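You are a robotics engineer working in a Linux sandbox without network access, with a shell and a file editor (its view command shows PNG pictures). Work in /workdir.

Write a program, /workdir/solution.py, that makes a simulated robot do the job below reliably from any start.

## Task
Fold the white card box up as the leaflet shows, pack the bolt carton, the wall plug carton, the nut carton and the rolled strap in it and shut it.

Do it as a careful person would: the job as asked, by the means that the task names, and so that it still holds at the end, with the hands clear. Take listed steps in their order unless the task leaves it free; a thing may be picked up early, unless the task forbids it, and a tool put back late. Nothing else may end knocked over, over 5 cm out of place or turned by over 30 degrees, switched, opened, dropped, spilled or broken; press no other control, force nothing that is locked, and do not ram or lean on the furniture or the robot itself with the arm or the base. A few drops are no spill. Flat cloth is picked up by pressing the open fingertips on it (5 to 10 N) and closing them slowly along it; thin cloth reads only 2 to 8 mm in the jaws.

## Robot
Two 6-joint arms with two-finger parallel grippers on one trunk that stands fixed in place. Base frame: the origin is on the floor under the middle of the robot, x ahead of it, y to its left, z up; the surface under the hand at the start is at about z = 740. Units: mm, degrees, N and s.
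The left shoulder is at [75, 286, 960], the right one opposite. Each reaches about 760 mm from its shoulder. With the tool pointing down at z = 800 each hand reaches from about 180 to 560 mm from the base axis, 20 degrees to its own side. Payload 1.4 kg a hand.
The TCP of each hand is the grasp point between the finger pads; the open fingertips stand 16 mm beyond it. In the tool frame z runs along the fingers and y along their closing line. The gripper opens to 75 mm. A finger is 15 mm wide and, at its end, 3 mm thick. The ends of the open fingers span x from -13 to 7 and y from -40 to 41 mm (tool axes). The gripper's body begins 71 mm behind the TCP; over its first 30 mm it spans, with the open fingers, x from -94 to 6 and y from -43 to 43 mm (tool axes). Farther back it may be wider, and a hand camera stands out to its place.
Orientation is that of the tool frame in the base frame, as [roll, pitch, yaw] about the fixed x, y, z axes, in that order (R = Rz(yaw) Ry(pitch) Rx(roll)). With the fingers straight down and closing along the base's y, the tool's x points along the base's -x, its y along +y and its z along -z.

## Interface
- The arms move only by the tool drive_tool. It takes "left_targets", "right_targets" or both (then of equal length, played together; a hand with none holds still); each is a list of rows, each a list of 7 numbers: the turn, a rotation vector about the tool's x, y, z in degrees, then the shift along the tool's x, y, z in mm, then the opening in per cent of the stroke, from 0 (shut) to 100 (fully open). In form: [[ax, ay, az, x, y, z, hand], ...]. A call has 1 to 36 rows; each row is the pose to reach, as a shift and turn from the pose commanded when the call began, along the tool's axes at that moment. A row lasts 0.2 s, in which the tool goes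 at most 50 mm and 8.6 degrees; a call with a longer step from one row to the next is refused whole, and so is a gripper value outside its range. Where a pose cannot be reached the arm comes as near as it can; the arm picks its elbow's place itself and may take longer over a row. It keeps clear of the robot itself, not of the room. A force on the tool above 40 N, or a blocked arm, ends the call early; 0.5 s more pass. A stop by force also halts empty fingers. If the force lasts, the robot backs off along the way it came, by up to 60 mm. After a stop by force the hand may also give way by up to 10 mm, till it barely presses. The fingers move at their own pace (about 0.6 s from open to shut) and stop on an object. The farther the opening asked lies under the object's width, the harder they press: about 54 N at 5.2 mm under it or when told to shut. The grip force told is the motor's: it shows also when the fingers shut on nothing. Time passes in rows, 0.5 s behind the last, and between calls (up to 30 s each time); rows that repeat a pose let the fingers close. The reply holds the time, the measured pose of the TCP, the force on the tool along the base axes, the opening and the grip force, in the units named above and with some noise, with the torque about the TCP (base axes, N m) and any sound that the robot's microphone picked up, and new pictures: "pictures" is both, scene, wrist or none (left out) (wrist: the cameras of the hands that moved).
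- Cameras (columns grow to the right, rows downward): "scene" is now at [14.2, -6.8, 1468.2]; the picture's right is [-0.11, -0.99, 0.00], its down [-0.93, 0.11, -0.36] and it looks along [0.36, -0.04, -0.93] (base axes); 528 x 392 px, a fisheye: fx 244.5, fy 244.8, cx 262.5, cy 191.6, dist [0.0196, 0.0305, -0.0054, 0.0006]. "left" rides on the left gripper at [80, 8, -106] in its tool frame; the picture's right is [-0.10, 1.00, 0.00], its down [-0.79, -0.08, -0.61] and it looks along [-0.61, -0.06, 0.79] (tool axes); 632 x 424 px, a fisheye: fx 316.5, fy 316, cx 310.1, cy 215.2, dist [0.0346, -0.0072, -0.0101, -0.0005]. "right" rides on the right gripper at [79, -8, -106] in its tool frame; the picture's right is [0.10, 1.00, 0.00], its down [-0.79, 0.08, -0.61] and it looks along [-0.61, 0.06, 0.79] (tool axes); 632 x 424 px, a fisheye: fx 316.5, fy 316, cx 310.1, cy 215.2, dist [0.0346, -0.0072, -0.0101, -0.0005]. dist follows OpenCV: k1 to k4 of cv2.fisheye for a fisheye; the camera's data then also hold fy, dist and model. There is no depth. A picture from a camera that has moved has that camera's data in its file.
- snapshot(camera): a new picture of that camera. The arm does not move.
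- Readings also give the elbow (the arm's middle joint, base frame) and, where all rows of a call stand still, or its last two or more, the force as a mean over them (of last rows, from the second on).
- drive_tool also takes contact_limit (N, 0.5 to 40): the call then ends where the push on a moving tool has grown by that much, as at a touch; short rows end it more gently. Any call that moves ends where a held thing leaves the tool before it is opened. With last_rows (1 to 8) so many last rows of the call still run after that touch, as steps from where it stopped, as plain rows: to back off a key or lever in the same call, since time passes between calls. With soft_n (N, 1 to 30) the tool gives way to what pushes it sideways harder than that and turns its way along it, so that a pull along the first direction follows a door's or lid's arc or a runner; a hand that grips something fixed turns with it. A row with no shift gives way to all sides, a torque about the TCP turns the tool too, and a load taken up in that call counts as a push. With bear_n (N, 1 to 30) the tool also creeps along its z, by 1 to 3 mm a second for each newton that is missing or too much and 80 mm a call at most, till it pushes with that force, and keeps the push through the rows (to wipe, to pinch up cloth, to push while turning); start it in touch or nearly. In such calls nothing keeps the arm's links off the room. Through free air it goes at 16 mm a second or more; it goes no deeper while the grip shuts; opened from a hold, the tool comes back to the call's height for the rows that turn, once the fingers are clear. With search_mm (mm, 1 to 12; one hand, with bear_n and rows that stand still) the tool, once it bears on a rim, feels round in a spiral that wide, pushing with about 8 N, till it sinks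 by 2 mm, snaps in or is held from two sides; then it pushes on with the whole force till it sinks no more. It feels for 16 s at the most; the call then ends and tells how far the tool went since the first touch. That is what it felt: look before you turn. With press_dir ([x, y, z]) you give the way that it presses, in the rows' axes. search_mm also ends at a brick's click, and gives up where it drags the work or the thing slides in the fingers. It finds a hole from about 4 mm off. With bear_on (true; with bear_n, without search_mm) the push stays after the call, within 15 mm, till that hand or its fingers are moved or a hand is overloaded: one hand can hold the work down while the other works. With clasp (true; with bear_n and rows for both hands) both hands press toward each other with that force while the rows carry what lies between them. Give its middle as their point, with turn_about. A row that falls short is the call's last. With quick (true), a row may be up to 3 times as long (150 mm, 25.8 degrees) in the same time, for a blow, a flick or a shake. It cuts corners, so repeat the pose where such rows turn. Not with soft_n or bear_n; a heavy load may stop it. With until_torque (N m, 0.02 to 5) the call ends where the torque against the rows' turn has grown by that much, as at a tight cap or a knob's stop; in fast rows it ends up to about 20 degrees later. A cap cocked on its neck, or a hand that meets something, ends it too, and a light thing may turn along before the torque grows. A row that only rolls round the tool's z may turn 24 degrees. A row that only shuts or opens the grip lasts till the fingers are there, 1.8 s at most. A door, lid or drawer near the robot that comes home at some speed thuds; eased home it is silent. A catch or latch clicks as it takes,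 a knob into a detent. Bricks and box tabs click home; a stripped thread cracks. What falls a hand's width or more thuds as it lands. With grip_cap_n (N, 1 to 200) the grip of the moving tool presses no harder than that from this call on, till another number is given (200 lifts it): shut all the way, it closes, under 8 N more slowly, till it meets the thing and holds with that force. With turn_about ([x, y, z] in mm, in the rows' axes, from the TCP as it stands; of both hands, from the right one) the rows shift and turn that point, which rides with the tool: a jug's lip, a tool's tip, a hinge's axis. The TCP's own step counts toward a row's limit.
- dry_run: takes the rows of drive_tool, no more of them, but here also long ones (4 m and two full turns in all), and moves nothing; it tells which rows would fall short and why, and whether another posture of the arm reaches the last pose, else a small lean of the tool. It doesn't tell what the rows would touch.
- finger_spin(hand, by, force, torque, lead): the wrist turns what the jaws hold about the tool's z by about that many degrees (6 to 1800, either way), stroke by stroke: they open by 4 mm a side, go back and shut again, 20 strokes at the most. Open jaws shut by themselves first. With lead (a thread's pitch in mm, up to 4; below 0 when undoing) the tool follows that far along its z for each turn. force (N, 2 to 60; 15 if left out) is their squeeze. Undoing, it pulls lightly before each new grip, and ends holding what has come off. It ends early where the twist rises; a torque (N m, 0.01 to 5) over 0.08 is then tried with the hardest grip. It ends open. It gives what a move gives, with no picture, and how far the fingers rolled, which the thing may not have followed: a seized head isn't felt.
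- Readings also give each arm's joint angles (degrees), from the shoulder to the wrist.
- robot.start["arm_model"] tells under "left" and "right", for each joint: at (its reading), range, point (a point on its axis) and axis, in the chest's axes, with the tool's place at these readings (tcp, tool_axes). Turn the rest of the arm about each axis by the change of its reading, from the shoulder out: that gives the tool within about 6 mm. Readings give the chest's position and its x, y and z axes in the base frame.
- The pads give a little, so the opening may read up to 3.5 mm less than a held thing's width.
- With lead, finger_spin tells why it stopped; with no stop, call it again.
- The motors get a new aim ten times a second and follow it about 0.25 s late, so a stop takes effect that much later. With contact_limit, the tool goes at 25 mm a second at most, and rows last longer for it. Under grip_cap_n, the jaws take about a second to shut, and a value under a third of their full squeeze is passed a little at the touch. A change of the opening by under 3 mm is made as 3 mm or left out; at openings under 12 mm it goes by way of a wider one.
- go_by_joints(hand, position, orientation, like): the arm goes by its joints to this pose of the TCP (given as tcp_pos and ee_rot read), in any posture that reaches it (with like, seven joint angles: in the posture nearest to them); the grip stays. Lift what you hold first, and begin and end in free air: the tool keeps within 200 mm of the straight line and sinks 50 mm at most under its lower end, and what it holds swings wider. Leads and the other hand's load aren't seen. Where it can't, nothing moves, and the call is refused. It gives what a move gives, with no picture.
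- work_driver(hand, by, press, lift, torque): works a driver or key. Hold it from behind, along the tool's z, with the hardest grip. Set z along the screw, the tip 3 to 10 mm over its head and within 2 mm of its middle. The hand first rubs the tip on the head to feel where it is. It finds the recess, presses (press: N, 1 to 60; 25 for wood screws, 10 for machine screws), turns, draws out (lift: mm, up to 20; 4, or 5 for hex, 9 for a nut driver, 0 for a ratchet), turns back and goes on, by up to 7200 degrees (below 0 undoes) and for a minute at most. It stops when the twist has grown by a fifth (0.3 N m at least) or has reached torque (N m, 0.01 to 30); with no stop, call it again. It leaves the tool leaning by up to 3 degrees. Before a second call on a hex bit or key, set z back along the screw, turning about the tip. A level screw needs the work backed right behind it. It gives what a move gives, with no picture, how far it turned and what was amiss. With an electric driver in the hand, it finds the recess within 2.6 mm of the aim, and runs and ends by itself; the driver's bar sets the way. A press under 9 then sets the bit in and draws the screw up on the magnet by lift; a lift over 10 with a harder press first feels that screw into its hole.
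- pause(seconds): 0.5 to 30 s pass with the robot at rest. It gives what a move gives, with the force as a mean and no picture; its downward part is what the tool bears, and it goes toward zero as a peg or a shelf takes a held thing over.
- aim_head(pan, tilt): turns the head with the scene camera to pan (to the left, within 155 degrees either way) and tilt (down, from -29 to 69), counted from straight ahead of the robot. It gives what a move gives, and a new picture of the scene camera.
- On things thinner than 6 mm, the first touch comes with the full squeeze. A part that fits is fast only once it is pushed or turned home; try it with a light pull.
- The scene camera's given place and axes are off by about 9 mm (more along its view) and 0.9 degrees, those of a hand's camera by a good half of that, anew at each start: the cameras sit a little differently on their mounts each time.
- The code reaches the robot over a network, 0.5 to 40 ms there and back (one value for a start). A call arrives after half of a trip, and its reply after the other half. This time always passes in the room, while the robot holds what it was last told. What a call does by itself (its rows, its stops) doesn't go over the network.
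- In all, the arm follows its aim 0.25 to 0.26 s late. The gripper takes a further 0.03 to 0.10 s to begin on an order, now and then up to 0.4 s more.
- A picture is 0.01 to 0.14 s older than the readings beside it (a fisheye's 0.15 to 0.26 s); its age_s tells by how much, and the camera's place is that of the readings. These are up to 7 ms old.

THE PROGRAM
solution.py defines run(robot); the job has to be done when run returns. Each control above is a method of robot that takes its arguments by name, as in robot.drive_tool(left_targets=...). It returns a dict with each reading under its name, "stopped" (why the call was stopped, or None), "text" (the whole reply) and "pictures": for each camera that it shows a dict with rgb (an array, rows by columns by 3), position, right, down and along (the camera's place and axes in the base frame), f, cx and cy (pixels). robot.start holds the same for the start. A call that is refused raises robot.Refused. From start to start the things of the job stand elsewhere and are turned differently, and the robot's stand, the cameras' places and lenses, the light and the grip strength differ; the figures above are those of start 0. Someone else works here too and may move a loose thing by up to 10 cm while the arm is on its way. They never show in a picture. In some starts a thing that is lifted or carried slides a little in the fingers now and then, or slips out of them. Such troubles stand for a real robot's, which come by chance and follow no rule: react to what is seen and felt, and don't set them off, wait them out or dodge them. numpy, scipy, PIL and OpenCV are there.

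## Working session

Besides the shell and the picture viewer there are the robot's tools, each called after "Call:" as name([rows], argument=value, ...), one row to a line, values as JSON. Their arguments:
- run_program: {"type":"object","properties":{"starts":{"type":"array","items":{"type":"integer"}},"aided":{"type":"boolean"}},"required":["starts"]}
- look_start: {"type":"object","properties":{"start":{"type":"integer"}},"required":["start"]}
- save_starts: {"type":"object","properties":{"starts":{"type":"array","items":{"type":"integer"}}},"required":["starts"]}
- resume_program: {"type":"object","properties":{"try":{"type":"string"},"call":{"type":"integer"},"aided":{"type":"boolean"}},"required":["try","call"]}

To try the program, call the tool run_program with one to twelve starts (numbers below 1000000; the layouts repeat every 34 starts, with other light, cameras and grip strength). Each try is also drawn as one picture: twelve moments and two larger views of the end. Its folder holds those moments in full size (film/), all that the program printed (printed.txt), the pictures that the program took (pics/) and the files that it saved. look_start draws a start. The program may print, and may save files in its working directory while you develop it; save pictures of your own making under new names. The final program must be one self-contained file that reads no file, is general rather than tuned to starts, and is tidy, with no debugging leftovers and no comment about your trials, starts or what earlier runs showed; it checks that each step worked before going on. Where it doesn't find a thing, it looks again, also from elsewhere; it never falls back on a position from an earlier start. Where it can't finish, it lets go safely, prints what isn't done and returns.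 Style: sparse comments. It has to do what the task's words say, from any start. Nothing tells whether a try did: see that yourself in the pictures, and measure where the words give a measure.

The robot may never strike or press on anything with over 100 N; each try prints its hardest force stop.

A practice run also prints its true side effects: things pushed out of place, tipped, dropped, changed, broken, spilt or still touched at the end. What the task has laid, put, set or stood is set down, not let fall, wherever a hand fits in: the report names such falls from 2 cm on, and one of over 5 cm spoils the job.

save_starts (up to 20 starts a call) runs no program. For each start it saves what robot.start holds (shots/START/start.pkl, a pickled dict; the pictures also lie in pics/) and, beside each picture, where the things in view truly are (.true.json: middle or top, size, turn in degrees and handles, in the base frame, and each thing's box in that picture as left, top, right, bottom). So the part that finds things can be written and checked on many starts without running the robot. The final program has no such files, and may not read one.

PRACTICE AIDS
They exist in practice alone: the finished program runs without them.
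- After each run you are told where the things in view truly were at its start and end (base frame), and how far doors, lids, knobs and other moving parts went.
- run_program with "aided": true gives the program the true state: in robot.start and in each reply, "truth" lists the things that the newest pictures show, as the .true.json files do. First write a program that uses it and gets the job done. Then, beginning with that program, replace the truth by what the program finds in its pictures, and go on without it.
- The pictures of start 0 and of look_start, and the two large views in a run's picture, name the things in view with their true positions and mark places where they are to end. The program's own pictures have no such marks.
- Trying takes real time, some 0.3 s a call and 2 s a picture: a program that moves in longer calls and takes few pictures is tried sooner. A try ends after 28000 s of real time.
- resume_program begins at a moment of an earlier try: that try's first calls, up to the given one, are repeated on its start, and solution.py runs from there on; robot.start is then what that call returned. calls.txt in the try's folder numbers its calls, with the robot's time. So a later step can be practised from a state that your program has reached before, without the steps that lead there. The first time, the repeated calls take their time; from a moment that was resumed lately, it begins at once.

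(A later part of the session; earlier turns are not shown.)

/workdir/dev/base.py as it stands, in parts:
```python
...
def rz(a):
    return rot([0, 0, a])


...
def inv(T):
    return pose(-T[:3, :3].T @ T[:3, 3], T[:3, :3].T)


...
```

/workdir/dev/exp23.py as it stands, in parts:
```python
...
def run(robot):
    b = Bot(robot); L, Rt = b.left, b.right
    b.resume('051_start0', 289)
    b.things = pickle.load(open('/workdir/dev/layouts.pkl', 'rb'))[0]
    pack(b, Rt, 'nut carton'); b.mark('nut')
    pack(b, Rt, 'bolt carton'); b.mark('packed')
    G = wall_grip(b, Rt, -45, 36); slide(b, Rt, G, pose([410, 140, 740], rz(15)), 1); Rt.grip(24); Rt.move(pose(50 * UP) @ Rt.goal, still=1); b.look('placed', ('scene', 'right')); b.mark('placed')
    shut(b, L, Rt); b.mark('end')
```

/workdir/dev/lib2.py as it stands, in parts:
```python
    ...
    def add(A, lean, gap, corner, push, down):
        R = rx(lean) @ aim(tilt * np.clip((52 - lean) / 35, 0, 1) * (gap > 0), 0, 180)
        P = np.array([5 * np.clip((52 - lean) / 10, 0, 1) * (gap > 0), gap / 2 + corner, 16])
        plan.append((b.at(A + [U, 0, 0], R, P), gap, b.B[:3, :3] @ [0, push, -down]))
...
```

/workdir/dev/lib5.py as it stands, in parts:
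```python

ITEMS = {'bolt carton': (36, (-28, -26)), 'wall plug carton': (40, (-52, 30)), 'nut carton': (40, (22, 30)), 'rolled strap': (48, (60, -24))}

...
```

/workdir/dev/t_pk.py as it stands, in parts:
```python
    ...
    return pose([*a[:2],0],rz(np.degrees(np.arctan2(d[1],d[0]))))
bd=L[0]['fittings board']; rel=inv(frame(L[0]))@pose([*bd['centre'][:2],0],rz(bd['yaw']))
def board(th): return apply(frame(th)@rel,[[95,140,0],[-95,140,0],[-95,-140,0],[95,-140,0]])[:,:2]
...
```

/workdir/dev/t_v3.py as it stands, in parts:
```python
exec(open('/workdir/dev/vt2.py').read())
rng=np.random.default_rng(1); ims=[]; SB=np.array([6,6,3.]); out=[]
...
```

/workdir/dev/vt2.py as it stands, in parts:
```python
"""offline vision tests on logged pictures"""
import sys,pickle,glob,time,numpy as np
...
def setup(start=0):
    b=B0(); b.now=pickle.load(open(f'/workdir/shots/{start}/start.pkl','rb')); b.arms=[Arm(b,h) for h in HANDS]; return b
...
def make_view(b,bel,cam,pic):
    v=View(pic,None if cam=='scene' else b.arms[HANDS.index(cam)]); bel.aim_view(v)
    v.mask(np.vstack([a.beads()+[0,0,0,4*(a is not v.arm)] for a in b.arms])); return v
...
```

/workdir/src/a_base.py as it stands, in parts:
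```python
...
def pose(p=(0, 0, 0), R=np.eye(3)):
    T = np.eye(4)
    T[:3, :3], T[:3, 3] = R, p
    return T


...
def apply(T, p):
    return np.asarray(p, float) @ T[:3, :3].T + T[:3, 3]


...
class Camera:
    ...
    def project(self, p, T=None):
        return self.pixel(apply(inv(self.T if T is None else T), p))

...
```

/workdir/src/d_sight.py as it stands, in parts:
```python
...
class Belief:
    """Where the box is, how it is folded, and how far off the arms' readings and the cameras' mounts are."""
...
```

View /workdir/pics/m.png

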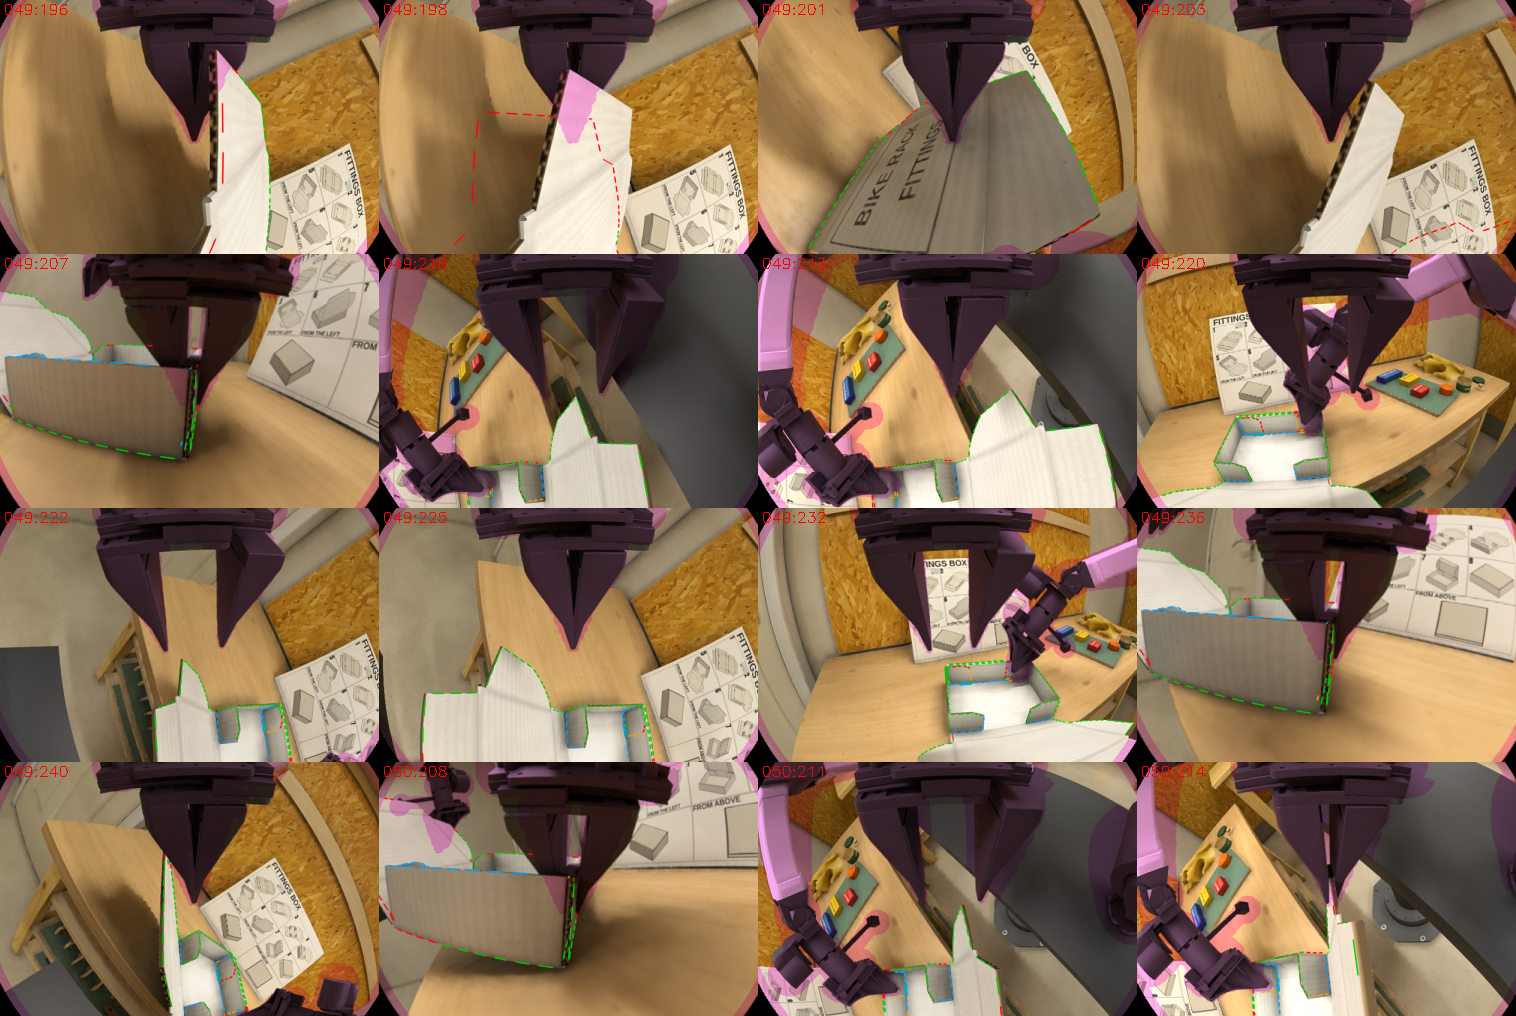

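```bash
cd /workdir && cat > /tmp/z.py <<'EOF'
exec(open('/workdir/dev/vt2.py').read())
np.set_printoptions(precision=2)
LY=pickle.load(open('dev/layouts.pkl','rb')); print([k for k in LY[0] if 'white' not in k])
for n in (0,3,8,15):
    t=LY[n]; Bd=pose(t['fittings board']['centre'],rz(t['fittings board']['yaw']))
    print(n,t['fittings board']['centre'],t['fittings board']['yaw'],t['fittings board'].get('size'),[(k[:4],apply(inv(Bd),t[k]['centre'])[:2].round().tolist(),round(t[k]['yaw']-t['fittings board']['yaw'])) for k in ('bolt carton','wall plug carton','nut carton','rolled strap')])
import matplotlib
EOF
python3 /tmp/z.py 2>&1 | head -8; cat > /tmp/z2.py <<'EOF'
exec(open('/workdir/dev/vt2.py').read())
np.set_printoptions(precision=2)
LY=pickle.load(open('dev/layouts.pkl','rb'))
canvas=np.full((900,1000,3),255,np.uint8); col={'bolt carton':(255,0,0),'wall plug carton':(0,200,200),'nut carton':(0,0,255),'rolled strap':(0,128,255),'fittings board':(0,160,0),'bench':(128,128,128)}
def px(h): return int((h[0]+1)*250), int((1.6-h[1])*200)
for n in range(34):
    b=setup(n); t=LY[n]
    for cam in ('scene','left','right'):
        bel=Belief(); v=make_view(b,bel,cam,b.now['pictures'][cam])
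        blue=v.rgb[...,2]; ok=(v.hidden==0)&(v.rgb.max(2)<250); 
        white=np.median(v.hue[ok&(blue>np.percentile(blue[ok],93))],0)
        if cam=='left' and n%4==0 or cam=='scene' and n%4==0: print(n,cam,white,end='; ')
        for k,c in col.items():
            p=np.array(t[k]['centre']) if k!='bench' else np.array(t['fittings board']['centre'])+[0,170,0]
            uv=v.project(p).round().astype(int)
            if cam!='scene' or not(5<uv[0]<520 and 5<uv[1]<385): continue
            for dx,dy in ((0,0),(2,0),(-2,0)):
                if v.hidden[uv[1]+dy,uv[0]+dx]==0: cv2.circle(canvas,px(v.hue[uv[1]+dy,uv[0]+dx]-white),3,c,-1)
for x in np.arange(-1,3,.5): cv2.line(canvas,px((x,1.6)),px((x,-3)),(200,200,200)); cv2.putText(canvas,str(x),px((x,1.5)),0,.5,(0,0,0))
for y in np.arange(-2.5,1.6,.5): cv2.line(canvas,px((-1,y)),px((3,y)),(200,200,200)); cv2.putText(canvas,str(y),px((-1,y)),0,.5,(0,0,0))
cv2.imwrite('pics/m.png',canvas)
EOF
python3 /tmp/z2.py; python3 - <<'EOF'
import pickle,glob
seen=set()
for r in ('045','051','052','049','043'):
    for l in pickle.load(open(glob.glob(f'/workdir/runs/{r}*')[0]+'/log.pkl','rb')):
        for line in l['now']['text'].split('\n'):
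            if ('heard' in line or 'stop' in line or 'reach' in line) and line[:30] not in seen: seen.add(line[:30]); print(r,l['n'],line[:260],'|',l['now'].get('heard'),l['now'].get('stopped'),l['now'].get('stops so far'))
EOF
```

```text
['bolt carton', 'wall plug carton', 'nut carton', 'rolled strap', 'wax tin', 'fittings board', 'wax pad']
0 [522.0, -247.0, 746.0] -79.0 [190.0, 280.0, 12.0] [('bolt', [-1.0, 104.0], 0), ('wall', [19.0, 32.0], 0), ('nut ', [-30.0, -41.0], 0), ('roll', [45.0, -102.0], 0)]
3 [552.0, -86.0, 746.0] 107.0 [190.0, 280.0, 12.0] [('bolt', [1.0, 104.0], 0), ('wall', [20.0, 32.0], 0), ('nut ', [-30.0, -40.0], 0), ('roll', [44.0, -101.0], 0)]
Traceback (most recent call last):
  File "/tmp/z.py", line 5, in <module>
    t=LY[n]; Bd=pose(t['fittings board']['centre'],rz(t['fittings board']['yaw']))
                     ~^^^^^^^^^^^^^^^^^^
KeyError: 'fittings board'
0 scene [ 0.08 -0.17]; 0 left [ 0.01 -0.03]; 045 170 heard: click, click | click, click None None
051 300 stopped in row 6 (right hand): the held thing left the tool; the commanded pose is now the measured one | click, click stopped in row 6 (right hand): the held thing left the tool; the commanded pose is now the measured one None
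049 211 left hand out of reach, approached as far as the arm can: row 1 (row 1: the arm would meet the robot's body; short by 10.0 mm and 1.0 degrees) | click, click None NoneTraceback (most recent call last):
  File "/tmp/z2.py", line 14, in <module>
    p=np.array(t[k]['centre']) if k!='bench' else np.array(t['fittings board']['centre'])+[0,170,0]
               ~^^^
KeyError: 'fittings board'
```

View /workdir/pics/m.png

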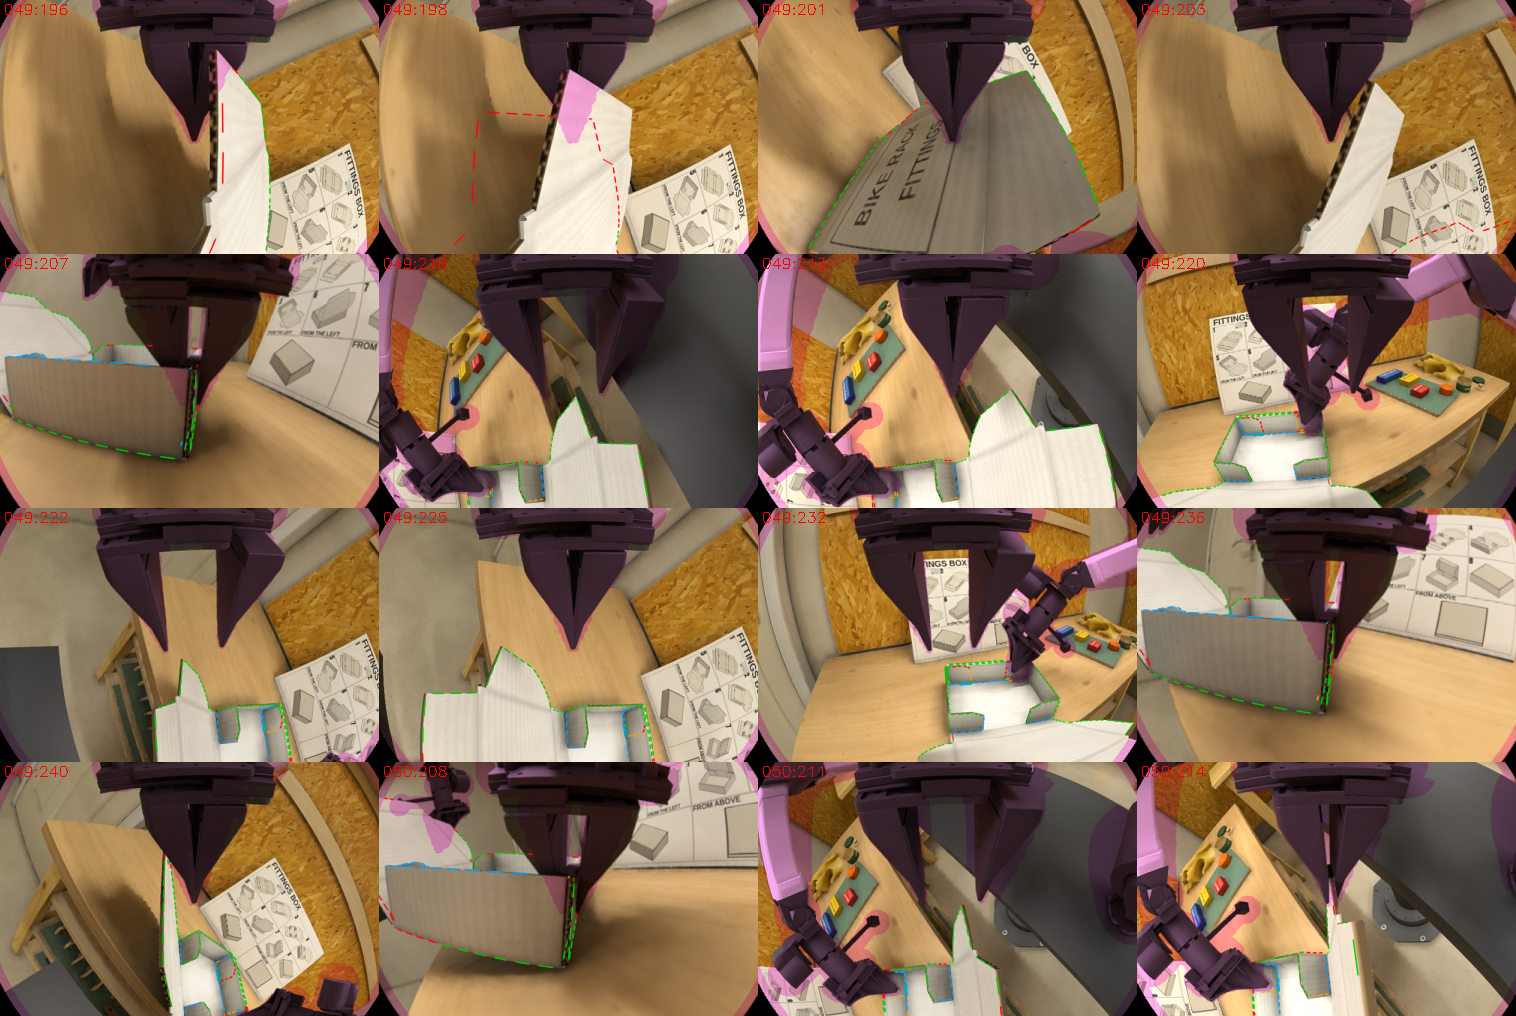

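```bash
cd /workdir && cat > /tmp/z.py <<'EOF'
exec(open('/workdir/dev/vt2.py').read())
LY=pickle.load(open('dev/layouts.pkl','rb'))
for n in range(34):
    t=LY[n]
    if 'fittings board' not in t:
        c=t['bolt carton']; t['fittings board']=dict(centre=[*apply(pose(c['centre'],rz(c['yaw'])),[0,-104,0])[:2],746],yaw=c['yaw'])
    Bd=pose(t['fittings board']['centre'],rz(t['fittings board']['yaw']))
    ymax=apply(Bd,[[x,y,0] for x in (-95,95) for y in (-140,140)])[:,1].max()
    iy=max(apply(pose(t[k]['centre'],rz(t[k]['yaw'])),[[x*l/2,y*w/2,0] for x in (-1,1) for y in (-1,1)])[:,1].max() for k,l,w in (('bolt carton',112,36),('wall plug carton',75,40),('nut carton',55,40),('rolled strap',38,38)))
    t['edge']=t['wax tin']['centre'][0]-110 if 'wax tin' in t else None
    print(n,'edge',t['edge'],'board',round(Bd[0,3]),round(Bd[1,3]),round(t['fittings board']['yaw']),'left',round(ymax),round(iy),'box',np.round(t['white card box']['centre'][:2]).astype(int),round(t['white card box']['yaw']),end=' | ' if n%2==0 else '\n')
pickle.dump(LY,open('dev/layouts.pkl','wb'))
EOF
python3 /tmp/z.py && python3 /tmp/z2.py && echo OK; grep -h "stops so far" -r runs/*/printed.txt | head -2; python3 - <<'EOF'
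import pickle,glob
for r in sorted(glob.glob('/workdir/runs/05*/log.pkl')):
    for l in pickle.load(open(r,'rb')):
        if l['now'].get('stops so far'): print(r,l['n'],repr(l['now']['stops so far']),l['now']['stopped']); break
EOF
```

```text
0 edge 310.0 board 522 -247 -79 left -127 -168 box [452  74] -4 | 1 edge 310.0 board 524 -89 -106 left 41 -17 box [439 238] 1
2 edge None board 453 -96 -96 left 13 -32 box [378 232] 1 | 3 edge 260.0 board 552 -86 107 left 46 10 box [450 240] 4
4 edge 260.0 board 451 -235 -107 left -103 -163 box [415 117] 2 | 5 edge 310.0 board 510 -210 -92 left -111 -151 box [474  98] 15
6 edge 310.0 board 525 -218 -100 left -100 -151 box [445  88] -9 | 7 edge None board 431 -146 -93 left -44 -85 box [402 169] -14
8 edge 310.0 board 622 -126 106 left 4 -30 box [430 139] 2 | 9 edge 260.0 board 465 -72 102 left 50 16 box [438 267] 6
10 edge 210.0 board 397 -167 -82 left -53 -93 box [343 126] 8 | 11 edge 310.0 board 497 -173 -74 left -43 -85 box [474 171] 0
12 edge 260.0 board 576 -101 -80 left 17 -25 box [428 228] 10 | 13 edge 260.0 board 585 -148 -83 left -36 -77 box [405 223] 1
14 edge 260.0 board 490 -138 90 left -43 -73 box [433 188] -3 | 15 edge 260.0 board 562 -195 172 left -43 -66 box [404 123] -14
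16 edge 360.0 board 594 -288 -77 left -164 -205 box [516  -6] 20 | 17 edge 260.0 board 454 -201 -97 left -90 -136 box [378 173] 0
18 edge 310.0 board 526 -181 -86 left -77 -117 box [462 156] 19 | 19 edge 310.0 board 548 -250 -99 left -134 -185 box [483  52] -6
20 edge None board 606 -145 87 left -43 -83 box [447 211] -4 | 21 edge 210.0 board 537 -125 95 left -18 -51 box [335 207] -1
22 edge 260.0 board 533 -129 71 left 7 -36 box [442 207] -7 | 23 edge None board 571 -177 101 left -57 -90 box [379 165] -2
24 edge 210.0 board 435 -214 -98 left -100 -149 box [392 106] 4 | 25 edge 310.0 board 515 -128 97 left -17 -50 box [475 208] 3
26 edge 310.0 board 516 -79 -76 left 47 5 box [474 213] 7 | 27 edge 360.0 board 604 -240 -81 left -125 -166 box [509  89] 15
28 edge None board 550 -243 -101 left -123 -175 box [488 113] 12 | 29 edge 310.0 board 509 -281 -89 left -184 -223 box [470  57] 13
30 edge 210.0 board 384 -187 -98 left -73 -122 box [336 129] 0 | 31 edge 310.0 board 473 -172 76 left -46 -87 box [496 131] -3
32 edge 210.0 board 505 -248 90 left -153 -184 box [397 108] 3 | 33 edge 310.0 board 512 -96 -99 left 20 -30 box [450 274] -16
0 scene [ 0.08 -0.17]; 0 left [ 0.01 -0.03]; 4 scene [ 0.03 -0.1 ]; 4 left [ 0.05 -0.1 ]; 8 scene [-0.02 -0.07]; 8 left [ 0.04 -0.07]; 12 scene [ 0.07 -0.12]; 12 left [ 0.02 -0.09]; 16 scene [ 0.07 -0.14]; 16 left [ 0.02 -0.1 ]; 20 scene [ 0.03 -0.1 ]; 20 left [ 0.01 -0.08]; 24 scene [ 0.04 -0.1 ]; 24 left [ 0.08 -0.1 ]; 28 scene [ 0.05 -0.13]; 28 left [-0.01 -0.06]; 32 scene [ 0.06 -0.11]; 32 left [ 0.06 -0.12]; OK
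   TEXT stops so far: 1, the hardest at 51 N
   TEXT stops so far: 1, the hardest at 51 N
/workdir/runs/053_start0/log.pkl 314 '1, the hardest at 51 N' None
```

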